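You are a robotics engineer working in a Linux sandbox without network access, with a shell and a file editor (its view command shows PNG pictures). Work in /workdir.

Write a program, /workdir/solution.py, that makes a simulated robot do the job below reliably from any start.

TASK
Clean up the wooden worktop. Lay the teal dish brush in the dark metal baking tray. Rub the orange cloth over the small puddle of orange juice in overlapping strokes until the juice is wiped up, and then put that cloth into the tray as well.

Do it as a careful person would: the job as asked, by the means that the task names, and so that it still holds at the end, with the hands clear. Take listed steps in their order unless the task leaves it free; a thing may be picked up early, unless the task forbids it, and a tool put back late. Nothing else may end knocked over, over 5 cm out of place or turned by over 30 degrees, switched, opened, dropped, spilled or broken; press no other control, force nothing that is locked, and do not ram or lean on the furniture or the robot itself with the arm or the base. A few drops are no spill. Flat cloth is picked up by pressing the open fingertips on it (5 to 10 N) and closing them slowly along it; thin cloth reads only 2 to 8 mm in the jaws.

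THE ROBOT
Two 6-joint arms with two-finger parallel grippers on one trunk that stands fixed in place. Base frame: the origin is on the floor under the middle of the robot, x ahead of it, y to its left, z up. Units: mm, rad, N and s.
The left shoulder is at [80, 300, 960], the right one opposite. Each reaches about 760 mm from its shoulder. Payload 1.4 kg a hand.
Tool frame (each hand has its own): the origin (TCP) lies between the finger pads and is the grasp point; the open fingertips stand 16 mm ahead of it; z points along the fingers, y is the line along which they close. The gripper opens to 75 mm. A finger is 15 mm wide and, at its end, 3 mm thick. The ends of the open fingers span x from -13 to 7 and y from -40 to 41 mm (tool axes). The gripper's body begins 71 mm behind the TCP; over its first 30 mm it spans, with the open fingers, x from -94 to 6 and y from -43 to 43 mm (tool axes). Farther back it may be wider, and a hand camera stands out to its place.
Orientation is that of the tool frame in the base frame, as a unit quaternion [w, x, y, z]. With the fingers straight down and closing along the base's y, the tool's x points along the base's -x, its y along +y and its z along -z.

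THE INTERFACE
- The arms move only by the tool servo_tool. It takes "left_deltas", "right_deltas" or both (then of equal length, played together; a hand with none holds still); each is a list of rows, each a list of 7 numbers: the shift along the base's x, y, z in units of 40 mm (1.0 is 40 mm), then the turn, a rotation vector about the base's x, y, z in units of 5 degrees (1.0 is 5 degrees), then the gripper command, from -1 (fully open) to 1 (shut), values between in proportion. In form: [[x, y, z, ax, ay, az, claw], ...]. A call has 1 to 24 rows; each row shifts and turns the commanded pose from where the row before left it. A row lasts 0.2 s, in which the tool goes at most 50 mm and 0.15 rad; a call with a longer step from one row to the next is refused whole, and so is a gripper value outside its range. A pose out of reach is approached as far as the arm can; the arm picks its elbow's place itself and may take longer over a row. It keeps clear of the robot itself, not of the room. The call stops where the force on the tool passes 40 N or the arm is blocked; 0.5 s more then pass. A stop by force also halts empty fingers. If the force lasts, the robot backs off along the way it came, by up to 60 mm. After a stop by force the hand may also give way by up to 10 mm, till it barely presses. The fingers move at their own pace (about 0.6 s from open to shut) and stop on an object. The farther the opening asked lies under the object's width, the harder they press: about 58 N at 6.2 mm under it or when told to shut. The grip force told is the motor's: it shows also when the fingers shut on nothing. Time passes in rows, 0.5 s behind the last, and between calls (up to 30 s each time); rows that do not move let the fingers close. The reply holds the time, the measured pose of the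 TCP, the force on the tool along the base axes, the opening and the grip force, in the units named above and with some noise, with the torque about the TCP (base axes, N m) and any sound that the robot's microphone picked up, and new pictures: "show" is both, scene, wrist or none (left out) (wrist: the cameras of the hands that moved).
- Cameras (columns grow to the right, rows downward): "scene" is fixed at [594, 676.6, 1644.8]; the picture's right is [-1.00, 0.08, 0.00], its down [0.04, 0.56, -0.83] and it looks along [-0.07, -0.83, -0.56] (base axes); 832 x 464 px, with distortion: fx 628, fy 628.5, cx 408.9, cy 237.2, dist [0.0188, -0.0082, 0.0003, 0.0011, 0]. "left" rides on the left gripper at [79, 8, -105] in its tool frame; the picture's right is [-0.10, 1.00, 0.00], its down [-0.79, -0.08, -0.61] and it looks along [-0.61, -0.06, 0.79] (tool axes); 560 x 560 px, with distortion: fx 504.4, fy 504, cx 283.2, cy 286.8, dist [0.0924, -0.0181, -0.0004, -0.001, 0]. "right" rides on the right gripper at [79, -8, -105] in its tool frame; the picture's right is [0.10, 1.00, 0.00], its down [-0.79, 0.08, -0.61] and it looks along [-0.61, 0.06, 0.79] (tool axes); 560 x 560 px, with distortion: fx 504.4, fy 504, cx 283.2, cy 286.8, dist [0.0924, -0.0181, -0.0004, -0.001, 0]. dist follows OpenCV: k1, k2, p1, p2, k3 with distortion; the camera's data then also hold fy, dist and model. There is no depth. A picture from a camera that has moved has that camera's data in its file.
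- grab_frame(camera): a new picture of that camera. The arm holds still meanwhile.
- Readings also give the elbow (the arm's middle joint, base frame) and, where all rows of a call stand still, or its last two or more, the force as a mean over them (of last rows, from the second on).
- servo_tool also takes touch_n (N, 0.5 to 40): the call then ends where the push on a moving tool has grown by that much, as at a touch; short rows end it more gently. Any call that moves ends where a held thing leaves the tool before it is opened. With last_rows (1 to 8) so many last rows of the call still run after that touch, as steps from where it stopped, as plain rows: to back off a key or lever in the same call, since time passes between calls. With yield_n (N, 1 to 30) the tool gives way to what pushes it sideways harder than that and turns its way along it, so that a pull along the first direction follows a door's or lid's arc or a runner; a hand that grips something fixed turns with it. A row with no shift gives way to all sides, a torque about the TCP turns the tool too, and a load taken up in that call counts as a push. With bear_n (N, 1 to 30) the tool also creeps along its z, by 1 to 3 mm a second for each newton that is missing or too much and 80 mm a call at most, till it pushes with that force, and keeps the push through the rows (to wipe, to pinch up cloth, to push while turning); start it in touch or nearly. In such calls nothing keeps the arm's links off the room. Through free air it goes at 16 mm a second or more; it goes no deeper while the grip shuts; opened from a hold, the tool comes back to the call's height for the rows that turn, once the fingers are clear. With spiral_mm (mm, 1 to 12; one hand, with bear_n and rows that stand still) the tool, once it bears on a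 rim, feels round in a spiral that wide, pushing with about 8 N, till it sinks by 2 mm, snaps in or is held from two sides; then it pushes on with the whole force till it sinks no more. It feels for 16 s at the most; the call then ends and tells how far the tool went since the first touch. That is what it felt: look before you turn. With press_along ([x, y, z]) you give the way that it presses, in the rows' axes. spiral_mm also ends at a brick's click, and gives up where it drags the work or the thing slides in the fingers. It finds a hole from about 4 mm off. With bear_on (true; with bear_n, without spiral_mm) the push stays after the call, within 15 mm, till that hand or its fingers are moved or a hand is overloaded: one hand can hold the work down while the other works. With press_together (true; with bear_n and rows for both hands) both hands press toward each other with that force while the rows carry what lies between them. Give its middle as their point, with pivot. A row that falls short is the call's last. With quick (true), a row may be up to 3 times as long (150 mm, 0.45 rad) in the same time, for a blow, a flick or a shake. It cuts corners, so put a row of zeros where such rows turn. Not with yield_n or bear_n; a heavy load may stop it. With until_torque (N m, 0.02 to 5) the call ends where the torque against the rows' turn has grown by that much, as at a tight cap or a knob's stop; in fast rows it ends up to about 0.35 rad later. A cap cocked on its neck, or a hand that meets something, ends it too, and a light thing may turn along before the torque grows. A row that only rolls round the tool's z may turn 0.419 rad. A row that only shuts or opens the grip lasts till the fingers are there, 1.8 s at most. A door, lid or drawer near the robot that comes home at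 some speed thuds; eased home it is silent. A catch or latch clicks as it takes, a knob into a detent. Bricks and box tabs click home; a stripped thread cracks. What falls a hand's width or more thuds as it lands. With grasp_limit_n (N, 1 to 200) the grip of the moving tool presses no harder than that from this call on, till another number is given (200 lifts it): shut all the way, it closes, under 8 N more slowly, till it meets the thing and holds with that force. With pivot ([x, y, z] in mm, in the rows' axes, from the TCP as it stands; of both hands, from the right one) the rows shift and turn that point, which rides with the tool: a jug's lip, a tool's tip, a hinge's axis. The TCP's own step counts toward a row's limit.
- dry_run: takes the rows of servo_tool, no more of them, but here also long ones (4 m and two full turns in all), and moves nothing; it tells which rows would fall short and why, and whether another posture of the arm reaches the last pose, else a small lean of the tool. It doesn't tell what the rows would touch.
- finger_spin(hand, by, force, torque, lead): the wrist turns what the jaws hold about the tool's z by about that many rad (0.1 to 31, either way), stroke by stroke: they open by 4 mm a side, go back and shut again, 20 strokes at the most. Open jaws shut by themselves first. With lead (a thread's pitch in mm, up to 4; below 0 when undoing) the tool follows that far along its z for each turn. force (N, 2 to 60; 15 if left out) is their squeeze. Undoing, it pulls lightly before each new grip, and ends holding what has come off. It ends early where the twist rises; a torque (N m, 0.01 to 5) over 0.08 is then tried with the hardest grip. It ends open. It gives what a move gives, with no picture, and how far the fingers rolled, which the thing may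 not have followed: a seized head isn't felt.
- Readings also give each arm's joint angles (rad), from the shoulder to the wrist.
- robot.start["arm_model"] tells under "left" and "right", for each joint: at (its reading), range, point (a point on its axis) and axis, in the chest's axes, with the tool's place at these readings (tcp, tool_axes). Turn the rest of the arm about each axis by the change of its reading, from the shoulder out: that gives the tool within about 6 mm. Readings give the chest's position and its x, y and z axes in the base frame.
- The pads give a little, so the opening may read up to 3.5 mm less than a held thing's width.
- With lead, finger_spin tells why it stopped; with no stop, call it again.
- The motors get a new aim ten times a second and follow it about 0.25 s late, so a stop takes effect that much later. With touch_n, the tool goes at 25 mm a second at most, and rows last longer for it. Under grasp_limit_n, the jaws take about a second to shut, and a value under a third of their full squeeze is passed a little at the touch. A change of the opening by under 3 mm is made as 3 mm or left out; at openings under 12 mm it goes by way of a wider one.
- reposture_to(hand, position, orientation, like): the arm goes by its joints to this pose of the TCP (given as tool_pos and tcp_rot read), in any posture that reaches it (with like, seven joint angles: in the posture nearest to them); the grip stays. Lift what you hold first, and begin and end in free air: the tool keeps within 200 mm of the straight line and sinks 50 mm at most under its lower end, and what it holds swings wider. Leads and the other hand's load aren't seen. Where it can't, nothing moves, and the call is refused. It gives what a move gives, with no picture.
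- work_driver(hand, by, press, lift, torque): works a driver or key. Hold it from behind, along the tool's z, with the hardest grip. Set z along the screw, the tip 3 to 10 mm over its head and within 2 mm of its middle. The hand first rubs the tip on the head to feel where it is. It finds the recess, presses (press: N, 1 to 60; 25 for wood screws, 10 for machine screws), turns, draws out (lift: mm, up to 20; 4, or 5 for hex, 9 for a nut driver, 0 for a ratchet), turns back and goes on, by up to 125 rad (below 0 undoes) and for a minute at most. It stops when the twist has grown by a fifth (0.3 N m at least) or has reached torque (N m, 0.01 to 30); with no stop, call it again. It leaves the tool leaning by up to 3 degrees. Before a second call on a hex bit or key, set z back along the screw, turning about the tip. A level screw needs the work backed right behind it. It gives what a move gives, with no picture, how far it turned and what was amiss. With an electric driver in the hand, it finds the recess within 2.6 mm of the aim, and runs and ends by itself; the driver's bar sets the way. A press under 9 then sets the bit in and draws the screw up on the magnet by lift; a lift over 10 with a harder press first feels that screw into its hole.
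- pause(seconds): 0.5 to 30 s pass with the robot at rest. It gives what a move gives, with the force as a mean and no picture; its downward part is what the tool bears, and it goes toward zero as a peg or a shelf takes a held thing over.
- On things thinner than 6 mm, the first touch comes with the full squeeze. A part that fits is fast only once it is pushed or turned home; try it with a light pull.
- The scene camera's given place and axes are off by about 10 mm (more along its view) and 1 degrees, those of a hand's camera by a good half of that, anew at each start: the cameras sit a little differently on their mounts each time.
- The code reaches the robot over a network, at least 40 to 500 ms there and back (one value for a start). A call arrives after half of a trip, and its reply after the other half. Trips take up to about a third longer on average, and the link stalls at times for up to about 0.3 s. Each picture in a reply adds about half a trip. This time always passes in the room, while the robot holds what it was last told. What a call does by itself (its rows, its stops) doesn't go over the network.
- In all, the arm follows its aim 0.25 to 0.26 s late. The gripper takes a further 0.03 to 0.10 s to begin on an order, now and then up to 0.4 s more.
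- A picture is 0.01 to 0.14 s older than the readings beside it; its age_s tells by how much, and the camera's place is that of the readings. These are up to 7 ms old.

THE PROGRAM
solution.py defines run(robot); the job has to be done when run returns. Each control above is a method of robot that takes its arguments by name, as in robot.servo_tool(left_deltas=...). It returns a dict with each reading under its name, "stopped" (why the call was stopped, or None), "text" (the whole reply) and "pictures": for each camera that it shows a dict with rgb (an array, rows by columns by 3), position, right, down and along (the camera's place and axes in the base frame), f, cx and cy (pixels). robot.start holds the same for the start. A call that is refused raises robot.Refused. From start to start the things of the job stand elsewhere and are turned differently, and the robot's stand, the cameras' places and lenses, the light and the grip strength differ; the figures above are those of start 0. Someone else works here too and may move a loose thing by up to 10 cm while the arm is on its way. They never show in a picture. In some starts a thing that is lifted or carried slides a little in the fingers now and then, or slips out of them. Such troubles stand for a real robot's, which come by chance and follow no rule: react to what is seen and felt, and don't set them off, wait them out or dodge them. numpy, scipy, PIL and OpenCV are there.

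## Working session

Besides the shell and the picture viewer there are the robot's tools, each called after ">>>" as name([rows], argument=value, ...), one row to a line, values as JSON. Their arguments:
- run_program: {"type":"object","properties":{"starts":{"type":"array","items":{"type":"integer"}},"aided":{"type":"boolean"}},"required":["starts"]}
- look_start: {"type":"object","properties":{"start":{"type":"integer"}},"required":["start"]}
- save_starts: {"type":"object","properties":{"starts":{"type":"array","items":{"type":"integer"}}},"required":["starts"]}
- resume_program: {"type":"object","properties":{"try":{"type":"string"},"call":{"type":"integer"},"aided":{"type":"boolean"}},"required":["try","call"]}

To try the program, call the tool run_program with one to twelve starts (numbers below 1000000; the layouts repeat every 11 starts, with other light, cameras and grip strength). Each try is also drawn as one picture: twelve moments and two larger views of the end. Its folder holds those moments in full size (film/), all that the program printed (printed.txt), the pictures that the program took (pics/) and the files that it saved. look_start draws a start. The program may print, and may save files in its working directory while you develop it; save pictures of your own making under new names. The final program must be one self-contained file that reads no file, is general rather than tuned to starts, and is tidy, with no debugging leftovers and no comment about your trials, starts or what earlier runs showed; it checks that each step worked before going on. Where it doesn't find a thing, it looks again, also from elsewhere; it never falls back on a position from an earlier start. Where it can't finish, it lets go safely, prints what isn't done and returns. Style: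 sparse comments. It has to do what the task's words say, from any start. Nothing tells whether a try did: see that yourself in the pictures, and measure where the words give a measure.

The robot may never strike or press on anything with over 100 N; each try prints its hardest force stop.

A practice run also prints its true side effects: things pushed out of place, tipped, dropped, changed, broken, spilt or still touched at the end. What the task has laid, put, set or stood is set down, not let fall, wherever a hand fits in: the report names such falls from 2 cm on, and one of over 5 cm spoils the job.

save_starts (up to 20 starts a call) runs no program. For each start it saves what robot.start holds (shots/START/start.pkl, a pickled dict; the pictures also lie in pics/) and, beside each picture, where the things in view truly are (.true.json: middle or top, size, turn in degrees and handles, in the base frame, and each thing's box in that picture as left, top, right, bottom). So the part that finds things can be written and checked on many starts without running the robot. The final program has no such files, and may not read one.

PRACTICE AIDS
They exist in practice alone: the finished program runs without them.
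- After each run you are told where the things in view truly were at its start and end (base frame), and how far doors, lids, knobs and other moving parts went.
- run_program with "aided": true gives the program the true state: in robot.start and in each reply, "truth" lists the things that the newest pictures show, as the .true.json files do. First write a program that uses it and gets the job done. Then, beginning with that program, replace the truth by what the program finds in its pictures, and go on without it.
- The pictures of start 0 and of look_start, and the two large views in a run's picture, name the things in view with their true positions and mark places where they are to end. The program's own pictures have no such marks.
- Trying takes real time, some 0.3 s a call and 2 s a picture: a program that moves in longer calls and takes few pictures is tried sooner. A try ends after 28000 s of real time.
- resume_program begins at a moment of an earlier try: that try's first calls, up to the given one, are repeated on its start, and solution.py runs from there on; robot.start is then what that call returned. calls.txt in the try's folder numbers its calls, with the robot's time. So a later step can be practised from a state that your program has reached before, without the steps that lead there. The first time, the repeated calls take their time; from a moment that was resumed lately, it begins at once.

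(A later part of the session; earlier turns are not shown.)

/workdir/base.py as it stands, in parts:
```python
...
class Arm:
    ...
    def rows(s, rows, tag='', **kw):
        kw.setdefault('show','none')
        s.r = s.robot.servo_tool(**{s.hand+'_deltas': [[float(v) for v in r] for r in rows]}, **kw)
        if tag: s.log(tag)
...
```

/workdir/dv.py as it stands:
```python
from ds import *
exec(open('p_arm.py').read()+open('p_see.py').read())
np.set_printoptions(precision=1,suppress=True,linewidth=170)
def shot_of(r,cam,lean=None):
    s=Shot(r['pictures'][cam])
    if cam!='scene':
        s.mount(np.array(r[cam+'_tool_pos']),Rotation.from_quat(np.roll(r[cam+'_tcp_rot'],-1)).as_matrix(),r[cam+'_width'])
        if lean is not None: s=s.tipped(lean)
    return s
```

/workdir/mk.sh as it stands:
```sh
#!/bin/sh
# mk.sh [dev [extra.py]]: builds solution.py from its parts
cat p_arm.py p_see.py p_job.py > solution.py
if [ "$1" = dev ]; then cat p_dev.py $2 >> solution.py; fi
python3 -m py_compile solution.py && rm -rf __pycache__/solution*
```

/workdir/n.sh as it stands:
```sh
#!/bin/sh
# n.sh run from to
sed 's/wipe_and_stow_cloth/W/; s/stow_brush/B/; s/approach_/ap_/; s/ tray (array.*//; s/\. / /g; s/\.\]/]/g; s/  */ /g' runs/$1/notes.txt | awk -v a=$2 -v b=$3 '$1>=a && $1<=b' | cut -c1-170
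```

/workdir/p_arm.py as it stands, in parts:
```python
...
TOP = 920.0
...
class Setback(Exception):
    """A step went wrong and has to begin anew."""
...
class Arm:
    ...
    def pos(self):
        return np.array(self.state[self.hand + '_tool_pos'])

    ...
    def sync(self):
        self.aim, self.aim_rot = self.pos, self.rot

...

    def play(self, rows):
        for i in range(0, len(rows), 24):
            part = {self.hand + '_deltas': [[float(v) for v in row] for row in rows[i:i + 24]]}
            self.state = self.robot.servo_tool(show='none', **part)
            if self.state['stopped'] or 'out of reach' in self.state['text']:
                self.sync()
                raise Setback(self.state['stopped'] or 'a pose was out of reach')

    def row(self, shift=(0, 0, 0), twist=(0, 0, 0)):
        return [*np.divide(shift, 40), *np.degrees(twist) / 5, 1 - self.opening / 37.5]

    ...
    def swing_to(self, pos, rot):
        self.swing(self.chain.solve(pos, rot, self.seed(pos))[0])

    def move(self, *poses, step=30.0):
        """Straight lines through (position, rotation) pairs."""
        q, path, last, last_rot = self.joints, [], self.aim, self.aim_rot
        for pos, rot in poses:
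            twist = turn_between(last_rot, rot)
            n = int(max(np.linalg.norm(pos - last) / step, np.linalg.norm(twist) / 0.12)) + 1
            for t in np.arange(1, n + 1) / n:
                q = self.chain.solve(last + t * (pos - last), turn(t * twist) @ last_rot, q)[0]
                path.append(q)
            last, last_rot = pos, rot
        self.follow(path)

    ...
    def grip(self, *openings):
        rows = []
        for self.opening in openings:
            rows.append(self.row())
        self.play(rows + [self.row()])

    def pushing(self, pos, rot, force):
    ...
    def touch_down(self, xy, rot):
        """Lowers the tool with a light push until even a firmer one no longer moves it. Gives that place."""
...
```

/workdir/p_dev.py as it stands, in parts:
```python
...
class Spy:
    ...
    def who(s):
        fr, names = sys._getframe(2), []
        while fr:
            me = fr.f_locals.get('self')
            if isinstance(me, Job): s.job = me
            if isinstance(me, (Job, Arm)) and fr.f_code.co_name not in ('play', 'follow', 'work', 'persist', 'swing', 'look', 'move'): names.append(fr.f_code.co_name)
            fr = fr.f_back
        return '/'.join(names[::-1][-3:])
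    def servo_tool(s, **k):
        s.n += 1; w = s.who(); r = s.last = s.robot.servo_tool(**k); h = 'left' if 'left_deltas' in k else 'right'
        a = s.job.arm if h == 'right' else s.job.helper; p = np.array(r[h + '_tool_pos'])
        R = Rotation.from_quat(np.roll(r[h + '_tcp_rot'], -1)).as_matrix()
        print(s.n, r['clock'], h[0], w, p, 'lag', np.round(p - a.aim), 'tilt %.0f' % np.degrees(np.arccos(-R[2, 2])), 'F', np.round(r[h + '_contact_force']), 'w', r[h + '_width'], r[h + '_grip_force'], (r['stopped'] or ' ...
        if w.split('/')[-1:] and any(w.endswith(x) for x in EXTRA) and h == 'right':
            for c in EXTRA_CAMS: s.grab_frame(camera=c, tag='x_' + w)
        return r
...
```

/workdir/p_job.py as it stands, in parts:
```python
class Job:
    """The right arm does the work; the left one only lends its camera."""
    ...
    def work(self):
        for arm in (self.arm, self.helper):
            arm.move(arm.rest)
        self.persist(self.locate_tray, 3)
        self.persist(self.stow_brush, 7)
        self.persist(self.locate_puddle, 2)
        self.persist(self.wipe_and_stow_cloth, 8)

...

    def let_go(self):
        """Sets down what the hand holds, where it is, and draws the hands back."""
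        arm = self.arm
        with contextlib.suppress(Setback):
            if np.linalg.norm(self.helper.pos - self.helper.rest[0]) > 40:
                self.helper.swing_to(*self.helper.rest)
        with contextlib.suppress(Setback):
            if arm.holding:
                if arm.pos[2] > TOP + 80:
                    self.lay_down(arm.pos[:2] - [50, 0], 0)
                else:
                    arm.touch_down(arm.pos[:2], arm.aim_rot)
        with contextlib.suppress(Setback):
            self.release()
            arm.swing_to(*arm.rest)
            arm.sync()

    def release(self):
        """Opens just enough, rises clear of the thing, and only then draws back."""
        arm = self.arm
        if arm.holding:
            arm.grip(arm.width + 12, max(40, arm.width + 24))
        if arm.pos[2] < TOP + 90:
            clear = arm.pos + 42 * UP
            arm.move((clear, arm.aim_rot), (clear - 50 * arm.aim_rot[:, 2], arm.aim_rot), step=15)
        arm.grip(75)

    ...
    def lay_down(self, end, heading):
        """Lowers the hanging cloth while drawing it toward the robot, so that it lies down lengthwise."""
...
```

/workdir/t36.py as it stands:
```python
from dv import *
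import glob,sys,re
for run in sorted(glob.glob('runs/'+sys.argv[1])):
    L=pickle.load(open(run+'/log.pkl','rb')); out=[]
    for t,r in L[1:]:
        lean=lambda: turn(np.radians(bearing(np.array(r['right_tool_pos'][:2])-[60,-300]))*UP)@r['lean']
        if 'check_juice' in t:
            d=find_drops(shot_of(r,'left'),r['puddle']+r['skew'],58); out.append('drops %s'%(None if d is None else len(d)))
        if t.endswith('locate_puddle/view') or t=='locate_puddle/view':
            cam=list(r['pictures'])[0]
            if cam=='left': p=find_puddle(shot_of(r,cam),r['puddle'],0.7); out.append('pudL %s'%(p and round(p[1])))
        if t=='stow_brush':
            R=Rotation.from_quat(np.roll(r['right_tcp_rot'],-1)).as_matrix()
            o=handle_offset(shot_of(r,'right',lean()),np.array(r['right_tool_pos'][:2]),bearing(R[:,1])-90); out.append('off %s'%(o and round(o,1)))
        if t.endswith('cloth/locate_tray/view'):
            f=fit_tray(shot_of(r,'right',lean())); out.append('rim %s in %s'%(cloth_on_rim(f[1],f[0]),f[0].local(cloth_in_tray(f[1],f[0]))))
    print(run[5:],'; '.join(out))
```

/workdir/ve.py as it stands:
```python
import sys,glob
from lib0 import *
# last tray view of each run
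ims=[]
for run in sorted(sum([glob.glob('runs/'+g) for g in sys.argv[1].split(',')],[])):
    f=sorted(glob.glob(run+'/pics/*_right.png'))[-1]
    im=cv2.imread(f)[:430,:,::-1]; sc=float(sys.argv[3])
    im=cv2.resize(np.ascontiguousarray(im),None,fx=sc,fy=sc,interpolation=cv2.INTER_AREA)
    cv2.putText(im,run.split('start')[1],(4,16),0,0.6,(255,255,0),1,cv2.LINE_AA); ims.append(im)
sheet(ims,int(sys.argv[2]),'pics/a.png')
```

```bash
cd /workdir && python3 st.py '017_*' | cut -c1-260;  python3 t36.py '017_*' | cut -c1-200; grep -n REACH runs/017_start38/notes.txt | cut -c1-40; ./n.sh 017_start38 78 112 | cut -c1-110
```

```text
017_start32 G 87,8 z938; R z942; P [-71. -51.] z940 w4.3; P [-71. -60.] z944 w6.3; L z957; tray[-6. 10.] br [  0. -44.] len253 ends [-38. -38.] rubs 1
017_start36 G 108,-2 z945; P [-50. -33.] z948 w5.6; P [-35. -47.] z954 w12.6; L z964; tray[14.  8.] br [ -1. -50.] len254 ends [-37. -39.] rubs 1
017_start38 G 110,0 z949; P [-48. -26.] z952 w5.8; P [-23. -73.] z952 w11.5; P [  54. -250.] z959 w13.9; L z961; tray[12. 17.] br [ -5. -41.] len253 ends [-33. -43.] rubs 2
017_start47 G 88,0 z943; P [-67. -48.] z947 w5.6; L z955; tray[-9.  4.] br [ -7. -53.] len252 ends [-31. -45.] rubs 1
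017_start32 off -1.7; pudL 29; drops 0; rim 0.0 in [-31.   28.2]
017_start36 off 0.1; pudL 31; drops 0; rim 0.0 in [-23.  20.]
017_start38 off 0.2; pudL 31; drops 266; drops 0; rim 14.0 in [-45.6  28.3]
017_start47 off 0.8; pudL 30; drops 0; rim 57.0 in [16.4 29.2]
70:70 113.1 r let_go/release/grip [537.1
112:112 224.0 r wipe_and_stow_cloth/rele
78 122.8 r W/pinch_cloth/touch_down [558 -6.1 960.5] lag [2 1 8] tilt 39 F [-6 -3 2] w 39.8 0.1 
79 123.9 r W/pinch_cloth/touch_down [559.4 -5.5 958.5] lag [ 3 2 13] tilt 39 F [6 4 9] w 39.6 0.0 
80 125.2 r W/pinch_cloth/touch_down [558.8 -5.4 956.9] lag [ 8 5 24] tilt 39 F [-3 -1 6] w 39.6 0.1 
81 126.2 r W/pinch_cloth [558.8 -5.6 956.3] lag [10 6 28] tilt 39 F [-9 -5 5] w 39.6 0.0 
82 129.9 r W/pinch_cloth/grip [555.1 -1.2 952.8] lag [ 6 11 25] tilt 39 F [3 1 9] w 11.5 55.4 
83 131.7 r W/pinch_cloth [554.3 -3.6 957.7] lag [ -9 -0 -23] tilt 39 F [-6 -2 -3] w 11.3 54.5 
84 134.6 r W/lift_cloth/carry [ 545.8 -8.2 1143.8] lag [ -8 -4 -31] tilt 63 F [7 3 5] w 11.3 54.3 
85 138.3 r W/rub/carry [531.1 -12.4 966.4] lag [-9 -1 -9] tilt 35 F [3 3 3] w 11.2 52.9 
86 142.7 r W/rub/carry [537.1 -8.8 955.7] lag [-5 6 9] tilt 38 F [-8 -5 2] w 11.2 53.6 
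87 147.0 r W/rub/carry [537.3 -22.1 955.1] lag [-5 5 8] tilt 38 F [-10 -5 3] w 11.2 52.7 
88 151.4 r W/rub/carry [537.8 -35.4 955 ] lag [-5 4 8] tilt 38 F [-8 -2 2] w 11.2 52.9 
89 155.7 r W/rub/carry [538 -47.6 954.6] lag [-5 5 7] tilt 38 F [-9 -4 2] w 11.2 52.9 
90 160.1 r W/rub/carry [537.9 -60.7 954.4] lag [-6 4 7] tilt 38 F [-9 -4 2] w 11.0 52.5 
91 164.4 r W/rub/carry [538.4 -69.5 954.4] lag [-6 3 7] tilt 38 F [-8 -3 2] w 11.0 52.7 
92 167.5 r W/lift_cloth/carry [ 529.7 -74.2 1143 ] lag [ -9 -5 -32] tilt 60 F [-2 -2 -5] w 11.0 52.2 
93 169.7 r W/hang [ 612.7 -196.5 1151.8] lag [-14 -1 -23] tilt 69 F [-8 0 -5] w 10.8 51.2 
94 173.2 l W/check_juice/view [ 423.4 1.8 1063.7] lag [-1 1 3] tilt 28 F [-6 6 -6] w 75.1 0.1 
95 173.2 PIC left W/check_juice/view
96 177.1 l W/check_juice/swing_to [ 281.2 298.4 1039.7] lag [-0 -1 -0] tilt 20 F [ 3 -1 3] w 75.1 0.0 
97 182.6 r W/rub/carry [534 -46.6 963.2] lag [ -7 -5 -12] tilt 32 F [0 1 0] w 10.6 50.9 
98 187.2 r W/rub/carry [537 -42.6 955 ] lag [-7 2 7] tilt 34 F [-11 -6 1] w 10.6 50.3 
99 191.6 r W/rub/carry [537.3 -55.3 954.3] lag [-7 1 7] tilt 34 F [-13 -4 1] w 10.6 50.7 
100 196.0 r W/rub/carry [539.2 -66.7 954.5] lag [-6 1 7] tilt 34 F [-9 -4 2] w 10.6 50.6 
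101 200.7 r W/rub/carry [539.1 -71.1 954.5] lag [-6 1 7] tilt 34 F [-12 -4 2] w 10.6 50.9 
102 203.8 r W/lift_cloth/carry [ 532.4 -76.2 1141.6] lag [ -7 -5 -33] tilt 60 F [-2 -1 -5] w 10.6 51.1 
103 205.9 r W/hang [ 612.9 -195.2 1152.3] lag [-14 0 -23] tilt 69 F [-8 -1 -5] w 10.6 49.8 
104 209.5 l W/check_juice/view [4.2340e+02 7.0000e-01 1.0636e+03] lag [-1 0 3] tilt 28 F [-9 8 -7] w 75.1 0.0 
105 209.5 PIC left W/check_juice/view
106 213.3 l W/check_juice/swing_to [ 281.1 298.2 1040.3] lag [-0 -1 0] tilt 20 F [ 4 -1 4] w 75.1 0.1 
107 218.0 r W/lay_down/carry [ 587.5 -197.2 964.5] lag [ -4 -3 -10] tilt 32 F [-8 -2 -2] w 10.6 50.2 
108 219.6 r W/lay_down/touch_down [ 587.9 -197.2 957.8] lag [ 2 -2 5] tilt 32 F [-1 -1 6] w 10.6 50.0 
109 220.5 r W/lay_down/touch_down [ 588.5 -196.8 957.6] lag [ 3 -2 12] tilt 32 F [ 3 -0 8] w 10.6 50.2 
110 221.6 r W/lay_down/touch_down [ 588.2 -196.7 956.7] lag [ 8 -1 19] tilt 32 F [1 0 7] w 10.6 49.8 
111 222.5 r W/lay_down [ 590.9 -196.8 958.5] lag [-1 -3 -1] tilt 33 F [-1 -0 4] w 10.6 50.1 
112 224.0 r W/release/grip [ 593.7 -196 963.6] lag [ 2 -2 4] tilt 34 F [3 0 2] w 22.7 0.8 REACH
```

```bash
cd /workdir && cat > solution.py <<'E'
def run(robot):
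    r = robot.servo_tool(show='none', right_deltas=[[0]*6+[1-22.6/37.5], [0]*6+[1-40/37.5], [0]*6+[1-40/37.5]])
    print(r['stopped'], '|', r['text'][:700])
    for k in range(2):
        r = robot.servo_tool(show='none', right_deltas=[[0]*6+[1-40/37.5]]*2)
        print(r['stopped'], '|', r['text'][:260], r['right_tool_pos'], r['right_width'])
E
sed -n 110,113p runs/017_start38/calls.txt
```

```text
110 221.6 s servo_tool
111 222.5 s servo_tool
112 224.0 s servo_tool
113 226.1 s servo_tool
```

>>> resume_program(try="017_start38", call=111)

```text
start 38: the program ran to its end; ended at 226 s after 3 calls; force stops 0; side effects: bib is still touched; picture: runs/018_start38/film.png
truly, at the start (base frame, mm): dish brush middle [548.0, -376.0, 930.0], turned -170.0 degrees; baking tray middle [635.0, -212.0, 930.0], turned -180.0 degrees; orange face cloth middle [578.0, 72.0, 923.0], its own corners [[677.0, -32.0, 923.0], [683.0, 166.0, 923.0], [484.0, 172.0, 923.0], [478.0, -25.0, 923.0]], 100% lying open; blue flannel middle [578.0, -598.0, 923.0], its own corners [[709.0, -715.0, 924.0], [697.0, -476.0, 923.0], [455.0, -486.0, 923.0], [467.0, -725.0, 925.0]], 100% lying open; right laundry cupboard door middle [459.0, -499.0, 511.0], turned to 0.0 degrees (shut 0.0, open 100.0)
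truly, at the end (base frame, mm): dish brush middle [626.0, -253.0, 934.0], turned -179.0 degrees; baking tray middle [635.0, -212.0, 930.0], turned -180.0 degrees; orange face cloth middle [618.0, -182.0, 942.0], its own corners [[624.0, -188.0, 926.0], [669.0, -174.0, 927.0], [636.0, -128.0, 931.0], [542.0, -207.0, 927.0]], 26% lying open; laundry liquid bottle middle [850.0, -170.0, 1010.0], turned -90.0 degrees; laundry liquid bottle lid middle [850.0, -170.0, 1095.0], turned -90.0 degrees; toy garage middle [873.0, -430.0, 972.0], turned 90.0 degrees; chair leg pad middle [949.0, -106.0, 1094.0], turned 126.0 degrees; blue flannel middle [578.0, -598.0, 923.0], its own corners [[709.0, -715.0, 924.0], [697.0, -476.0, 923.0], [455.0, -486.0, 923.0], [467.0, -725.0, 925.0]], 100% lying open; bottom counters drawer middle [980.0, -188.0, 1049.0], slid to 0.0 (shut 0.0, open 95.0); game counter middle [949.0, -183.0, 1146.0], turned 103.0 degrees; bottom pads drawer middle [980.0, -116.0, 1049.0], slid to 0.0 (shut 0.0, open 95.0); middle counters drawer middle [980.0, -188.0, 1101.0], slid to 0.0 (shut 0.0, open 95.0); peg tub middle [880.0, 100.0, 950.0], turned -90.0 degrees; chair leg pad middle [949.0, -105.0, 1146.0], turned 91.0 degrees; green peg jaw middle [840.0, 143.0, 929.0], turned to -0.0 degrees (shut 0.0, open 15.0); middle pads drawer middle [980.0, -116.0, 1101.0], slid to 0.0 (shut 0.0, open 95.0)
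truly, parts that move: right laundry cupboard door turns from 0 (shut) to 100 (open) degrees: 0 at the start, 0 to 0 on the way, 0 at the end; bottom counters drawer slides from 0 (shut) to 95 (open) mm: 0 at the start, 0 to 0 on the way, 0 at the end; middle counters drawer slides from 0 (shut) to 95 (open) mm: 0 at the start, 0 to 0 on the way, 0 at the end; bottom pads drawer slides from 0 (shut) to 95 (open) mm: 0 at the start, 0 to 0 on the way, 0 at the end; middle pads drawer slides from 0 (shut) to 95 (open) mm: 0 at the start, 0 to 0 on the way, 0 at the end; top counters drawer slides from 0 (shut) to 95 (open) mm: 0 at the start, 0 to 0 on the way, 0 at the end; bottom nuts drawer slides from 0 (shut) to 95 (open) mm: 0 at the start, 0 to 0 on the way, 0 at the end; top pads drawer slides from 0 (shut) to 95 (open) mm: 0 at the start, 0 to 0 on the way, 0 at the end
None | clock: 224.0
left_tool_pos: [280.3, 298.5, 1039.6]
left_tcp_rot: [0.17, 0.004, 0.985, 0.003]
left_contact_force: [1.1, -0.9, 2.2]
left_mean force: [1.83, -0.32, 1.76]
left_ft_torque: [0.01, 0.05, -0.01]
left_width: 75.1
left_grip_force: 0.1
left_joint angles: [0.012, -0.312, 0.0, 1.845, 1.267, 1.578, 0.003]
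left_elbow: [-1.0, 301.0, 1210.9]
right_tool_pos: [593.6, -195.9, 963.4]
right_tcp_rot: [0.293, -0.101, 0.95, 0.033]
right_contact_force: [3.2, -0.1, 2.3]
right_mean force: [3.24, 0.3, 2.15]
right_ft_torque: [0.01, -0.03, 0.06]
right_width: 22.7
right_grip_force: 0.8
right_joint angles: [0.188, 0.719, 0.0, 0.979, 0.845, 1.555, -0.017]
right_elbow: [251.0, -263.0, 1159.1]
right hand out of
None | clock: 225.3
left_tool_pos: [280.3, 298.5, 1039.6]
left_tcp_rot: [0.17, 0.004, 0.985, 0.003]
left_contact_force: [1.3, -0.8, 2.3]
left_mean force: [1.8, -0.8, 1.9]
left_ft_torque: [0.01, 0.04, -0.02]
left_width: 75.1
left_grip_force: 0.0
left_joint angles: [0. [592.2, -196.1, 963.0] 39.8
None | clock: 226.4
left_tool_pos: [280.3, 298.5, 1039.6]
left_tcp_rot: [0.17, 0.004, 0.985, 0.003]
left_contact_force: [1.9, -0.8, 1.7]
left_mean force: [1.86, -0.55, 2.19]
left_ft_torque: [0.0, 0.05, -0.01]
left_width: 75.1
left_grip_force: 0.0
left_joint angles: [ [592.2, -196.1, 962.9] 39.8
```

```bash
cd /workdir && cat > solution.py <<'E'
def run(robot):
    r = robot.servo_tool(show='none', right_deltas=[[0]*6+[1-22.6/37.5], [0]*6+[1-40/37.5], [0]*6+[1-40/37.5]])
    print(r['stopped'], '|', r['text'][r['text'].index('right_elbow'):])
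E
```

```text
(no output)
```

>>> resume_program(try="017_start38", call=111)

```text
start 38: the program ran to its end; ended at 224 s after 1 calls; force stops 0; side effects: bib is still touched; picture: runs/019_start38/film.png
truly, at the start (base frame, mm): dish brush middle [548.0, -376.0, 930.0], turned -170.0 degrees; baking tray middle [635.0, -212.0, 930.0], turned -180.0 degrees; orange face cloth middle [578.0, 72.0, 923.0], its own corners [[677.0, -32.0, 923.0], [683.0, 166.0, 923.0], [484.0, 172.0, 923.0], [478.0, -25.0, 923.0]], 100% lying open; blue flannel middle [578.0, -598.0, 923.0], its own corners [[709.0, -715.0, 924.0], [697.0, -476.0, 923.0], [455.0, -486.0, 923.0], [467.0, -725.0, 925.0]], 100% lying open; right laundry cupboard door middle [459.0, -499.0, 511.0], turned to 0.0 degrees (shut 0.0, open 100.0)
truly, at the end (base frame, mm): dish brush middle [626.0, -253.0, 934.0], turned -179.0 degrees; baking tray middle [635.0, -212.0, 930.0], turned -180.0 degrees; orange face cloth middle [617.0, -182.0, 943.0], its own corners [[624.0, -190.0, 926.0], [669.0, -174.0, 927.0], [634.0, -129.0, 931.0], [544.0, -210.0, 927.0]], 25% lying open; laundry liquid bottle middle [850.0, -170.0, 1010.0], turned -90.0 degrees; laundry liquid bottle lid middle [850.0, -170.0, 1095.0], turned -90.0 degrees; toy garage middle [873.0, -430.0, 972.0], turned 90.0 degrees; chair leg pad middle [949.0, -106.0, 1094.0], turned 126.0 degrees; blue flannel middle [578.0, -598.0, 923.0], its own corners [[709.0, -715.0, 924.0], [697.0, -476.0, 923.0], [455.0, -486.0, 923.0], [467.0, -725.0, 925.0]], 100% lying open; bottom counters drawer middle [980.0, -188.0, 1049.0], slid to 0.0 (shut 0.0, open 95.0); game counter middle [949.0, -183.0, 1146.0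], turned 103.0 degrees; bottom pads drawer middle [980.0, -116.0, 1049.0], slid to 0.0 (shut 0.0, open 95.0); middle counters drawer middle [980.0, -188.0, 1101.0], slid to 0.0 (shut 0.0, open 95.0); peg tub middle [880.0, 100.0, 950.0], turned -90.0 degrees; chair leg pad middle [949.0, -105.0, 1146.0], turned 91.0 degrees; green peg jaw middle [840.0, 143.0, 929.0], turned to -0.0 degrees (shut 0.0, open 15.0); middle pads drawer middle [980.0, -116.0, 1101.0], slid to 0.0 (shut 0.0, open 95.0)
truly, parts that move: right laundry cupboard door turns from 0 (shut) to 100 (open) degrees: 0 at the start, 0 to 0 on the way, 0 at the end; bottom counters drawer slides from 0 (shut) to 95 (open) mm: 0 at the start, 0 to 0 on the way, 0 at the end; bottom pads drawer slides from 0 (shut) to 95 (open) mm: 0 at the start, 0 to 0 on the way, 0 at the end; middle counters drawer slides from 0 (shut) to 95 (open) mm: 0 at the start, 0 to 0 on the way, 0 at the end; green peg jaw turns from 0 (shut) to 15 (open) degrees: -0 at the start, -0 to -0 on the way, -0 at the end; middle pads drawer slides from 0 (shut) to 95 (open) mm: 0 at the start, 0 to 0 on the way, 0 at the end
None | right_elbow: [251.0, -263.0, 1159.1]
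right hand out of reach, approached as far as the arm can: row 1 (row 1: the arm can't take that pose from this posture; short by 0.0 mm and 0.052 rad)
right joints allow a turn about the tool's z of: [2.094, -2.094]
chest position: [-0.1, 0.1, 960.0]
chest axes: [[1.0, 0.0, 0.0], [0.0, 1.0, 0.0], [0.0, 0.0, 1.0]]
```

```bash
cd /workdir && ./mk.sh && wc -l solution.py
```

```text
917 solution.py
```

```bash
cd /workdir && python3 - <<'E'
def rep(a,b,n=1):
    global s
    assert s.count(a)==n,a
    s=s.replace(a,b)
s=open('p_arm.py').read()
a=s.index('    def play(self'); b=s.index('    def row(self')
s=s[:a]+'''    def send(self, rows):
        """One call; tells whether all its rows ran."""
        deltas = {self.hand + '_deltas': [[float(v) for v in row] for row in rows]}
        self.state = self.robot.servo_tool(show='none', **deltas)
        if self.state['stopped']:
            self.sync()
            raise Setback(self.state['stopped'])
        return 'out of reach' not in self.state['text']

    def play(self, rows):
        for i in range(0, len(rows), 24):
            if not self.send(rows[i:i + 24]):
                self.sync()
                raise Setback('a pose was out of reach')

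'''+s[b:]
rep('''        self.play(rows + [self.row()])
''','''        if not self.send(rows + [self.row()]):  # a hand that springs as its load changes ends the call early
            self.send([self.row()] * 2)
''')
rep('''    def move(self, *poses, step=30.0):''','''    def retire(self):
        self.opening = 75.0
        self.swing_to(*self.rest)
        self.sync()

    def move(self, *poses, step=30.0):''')
open('p_arm.py','w').write(s)

s=open('p_job.py').read()
a=s.index('    def let_go(self'); b=s.index('    def release(self')
s=s[:a]+'''    def let_go(self):
        for step in (self.helper.retire, self.set_down, self.release, self.arm.retire):
            with contextlib.suppress(Setback):
                step()

    def set_down(self):
        """Lowers what the hand still holds, where it is."""
        arm, rot = self.arm, self.arm.aim_rot
        if arm.holding and arm.pos[2] > TOP + 80:
            self.lay_down(arm.pos[:2] - [50, 0], 0)
        elif arm.holding:
            arm.move((arm.touch_down(arm.pos[:2], rot), rot))

'''+s[b:]
rep("self.helper.swing_to(*self.helper.rest)","self.helper.retire()",2)
a=s.index('def run(robot)')
s=s[:a]+'''def run(robot):
    job = Job(robot)
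    try:
        job.work()
    except (GiveUp, Setback, robot.Refused) as trouble:
        print('Stopping:', trouble)
    job.let_go()
    print('Not done: ' + '; '.join(job.undone.values()) if job.undone else 'Done.')
'''
open('p_job.py','w').write(s)
s=open('p_dev.py').read()
rep("('play', 'follow',","('send', 'play', 'follow',")
open('p_dev.py','w').write(s)
E
./mk.sh; awk 'length>120{print FILENAME": "FNR": "length}' solution.py
python3 - <<'E'
import ast,re
src=open('/workdir/solution.py').read(); t=ast.parse(src)
names=[n.name for n in ast.walk(t) if isinstance(n,(ast.FunctionDef,ast.ClassDef))]+[a.asname or a.name for n in ast.walk(t) if isinstance(n,(ast.Import,ast.ImportFrom)) for a in n.names]+[x.id for n in t.body if isinstance(n,ast.Assign) for x in n.targets]
print('used once:',[n for n in set(names) if len(re.findall(r'\b'+n+r'\b',src))<2])
attrs=set(re.findall(r'self\.(\w+)',src)); print([a for a in attrs if len(re.findall(r'\b'+a+r'\b',src))<2])
E
sed -n '/^class Job/,$p' solution.py | head -150
```

```text
used once: ['run']
[]
class Job:
    """The right arm does the work; the left one only lends its camera."""

    def __init__(self, robot):
        self.robot = robot
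        self.arm, self.helper = Arm(robot, 'right'), Arm(robot, 'left')
        self.tray = self.wood = self.puddle = self.last_seen = None
        self.radius = self.obstacles = self.skew = self.wet = None
        self.rubs, self.rub_height = 0, TOP + 35
        self.undone = {'brush': 'the brush is not in the tray', 'juice': 'the juice is not wiped up',
                       'cloth': 'the cloth is not in the tray'}

    def work(self):
        for arm in (self.arm, self.helper):
            arm.move(arm.rest)
        self.persist(self.locate_tray, 3)
        self.persist(self.stow_brush, 7)
        self.persist(self.locate_puddle, 2)
        self.persist(self.wipe_and_stow_cloth, 8)

    def persist(self, step, tries):
        for _ in range(tries):
            try:
                return step()
            except Setback as setback:
                print(f'{step.__name__}: {setback}')
                self.let_go()
        raise GiveUp(f'{step.__name__} failed {tries} times')

    def let_go(self):
        for step in (self.helper.retire, self.set_down, self.release, self.arm.retire):
            with contextlib.suppress(Setback):
                step()

    def set_down(self):
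        """Lowers what the hand still holds, where it is."""
        arm, rot = self.arm, self.arm.aim_rot
        if arm.holding and arm.pos[2] > TOP + 80:
            self.lay_down(arm.pos[:2] - [50, 0], 0)
        elif arm.holding:
            arm.move((arm.touch_down(arm.pos[:2], rot), rot))

    def release(self):
        """Opens just enough, rises clear of the thing, and only then draws back."""
        arm = self.arm
        if arm.holding:
            arm.grip(arm.width + 12, max(40, arm.width + 24))
        if arm.pos[2] < TOP + 90:
            clear = arm.pos + 42 * UP
            arm.move((clear, arm.aim_rot), (clear - 50 * arm.aim_rot[:, 2], arm.aim_rot), step=15)
        arm.grip(75)

    def search(self, finder):
        """Rough places of a thing: by the scene camera, then by the hand's camera along the worktop."""
        spots = [self.arm.base + 560 * unit(heading) for heading in (0, 25, -25, 45)]
        for spot in [None] + spots:
            shots = [] if spot is None else [self.arm.view(at(spot, TOP), 380)]
            shots.append(Shot(self.robot.grab_frame(camera='scene')['pictures']['scene']))
            for shot in shots:
                found = finder(shot)
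                if found is not None:
                    yield found

    def locate_tray(self):
        """Measures the tray from its near end; gives that picture."""
        for guess in itertools.chain([self.tray] if self.tray else [], self.search(match_tray)):
            for _ in range(3):
                fit = fit_tray(self.arm.view(at(guess.world([-135, 0]), TOP + 10), 290, guess.yaw + 90))
                if fit is None:
                    break
                tray, shot = fit
                if np.linalg.norm(tray.centre - guess.centre) < 25:
                    self.tray = tray
                    self.arm.learn_lean(shot)
                    self.wood = self.wood or wood_colour(shot)
                    return shot
                guess = tray
        raise Setback('the tray was not found')

    def berth(self, along):
        """Where in the tray the point of the brush goes that lies so far from its near end."""
        return self.tray.world([along - Brush.LENGTH / 2 - 5, -52])

    def plan_grasp(self, brush):
        """Where along the handle to grip, how wide to open and how far to tilt, clear of the tray's rim."""
        arm, tray, heading = self.arm, self.tray, bearing(brush.axis)
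        plans = []
        for along in (80, 95, 110, 125, 140, 60) if brush.head_far else (95, 110, 125, 140, 155):
            spot, goal = brush.spot(along), self.berth(along)
            tilt = arm.least_tilt((at(spot, TOP + 40), heading), (at(goal, TOP + 40), tray.yaw))
            for opening in (56, 46, 38, 30):
                reach = np.linspace(-1, 1, 9) * (opening / 2 + 5)
                swept = [spot + a * brush.axis + b * unit(heading + 90) for a in (-25, -5, 12) for b in reach]
                room = np.abs(tray.beyond(np.array(swept)) + 6).min() - 6
                worth = 3 * min(room, 9) + opening / 2 - abs(along - 80) / 5 - (tilt or 80)
                plans.append((worth, along, opening, tilt or 44))
        return max(plans)[1:]

    def approach_brush(self):
        """Brings the open hand to a place from which it sees the brush where it expects it."""
        arm = self.arm
        for brush in self.search(find_brush):
            for _ in range(5):
                along, _, tilt = self.plan_grasp(brush)
                rot = arm.level(brush.spot(along), bearing(brush.axis), tilt)
                arm.swing_to(at(brush.spot(45), TOP + 20) - 90 * rot[:, 2], rot)
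                seen = find_brush(arm.look())
                if seen is None:
                    break
                expected = np.linalg.norm(seen.spot(80) - brush.spot(80)) < 20 and seen.axis @ brush.axis > 0.98
                if expected and seen.near_end_seen:
                    seen.head_far = brush.head_far
                    return seen
                brush = seen
        raise Setback('the brush was not found')

    def stow_brush(self):
        arm = self.arm
        brush = self.approach_brush()
        along, arm.opening, tilt = self.plan_grasp(brush)
        spot, heading = brush.spot(along), bearing(brush.axis)
        rot = arm.level(spot, heading, tilt)
        arm.move((at(spot, TOP + 20) - 70 * rot[:, 2], rot))
        arm.settle(at(spot, TOP + 55), rot)
        miss = handle_offset(arm.look(), spot, heading)
        if miss is None or abs(miss) > 14:
            raise Setback('the brush has moved')
        spot = spot + miss * unit(heading + 90)
        touch = arm.touch_down(spot, rot)
        height = touch[2]
        arm.move((touch + 3 * UP, rot))
        arm.grip(25, 0)
        if not 8 < arm.width < 36:
            raise Setback('the handle was missed')
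        goal = self.berth(along + (arm.pos[:2] - spot) @ brush.axis)
        arm.settle(at(spot, height + 42), rot, step=12)
        rot = arm.level(goal, self.tray.yaw, tilt)
        arm.settle(at(goal, height + 42), rot)
        if not arm.holding:
            raise Setback('the brush slipped out')
        touch = arm.touch_down(goal, rot)
        arm.move((touch, rot))
        self.release()
        laid = find_brush(self.locate_tray())
        if laid is None or laid.length < 0.85 * Brush.LENGTH:
            raise Setback('the brush does not show in the tray')
        if max(self.tray.beyond(laid.spot(end)) for end in (0, Brush.LENGTH)) > -12:
            raise Setback('the brush is not within the rim')
        del self.undone['brush']
```

```bash
cd /workdir && cp solution.py final_a.py && md5sum solution.py && grep -c -E 'Spy|FAULT|pickle|open\(' solution.py
cat vj.py
```

```text
d2344b308aa81c2d05484b12515aadf5  solution.py
0
from dv import *
import glob,sys
# before / after maps of the puddle place from the left camera
ims=[]
for run in sorted(sum([glob.glob('runs/'+g) for g in sys.argv[1].split(',')],[])):
    L=pickle.load(open(run+'/log.pkl','rb'))
    C=[r for t,r in L[1:] if 'check_juice' in t]
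    if not C: continue
    near=C[-1]['puddle']+C[-1]['skew']
    B=[r for t,r in L[1:] if 'locate_puddle' in t and 'left' in r['pictures']]
    for r in (B[-1:]+C if len(sys.argv)>3 else C[-1:]):
        s=shot_of(r,'left'); plan=Plan(s,TOP+1,near,80,0.8)
        u,v=s.pixels(np.dstack([plan.xy,np.full(plan.xy.shape[:2],921.)]))
        im=cv2.remap(r['pictures']['left']['rgb'],u,v,cv2.INTER_CUBIC); im=(255*(im/255.)**0.75).astype(np.uint8)
        x=np.ascontiguousarray(im[::-1,::-1]); cv2.putText(x,run.split('start')[1]+' %d'%r['n'],(2,12),0,0.4,(0,0,255),1); ims.append(x)
sheet(ims,int(sys.argv[2]),'pics/a.png')
```

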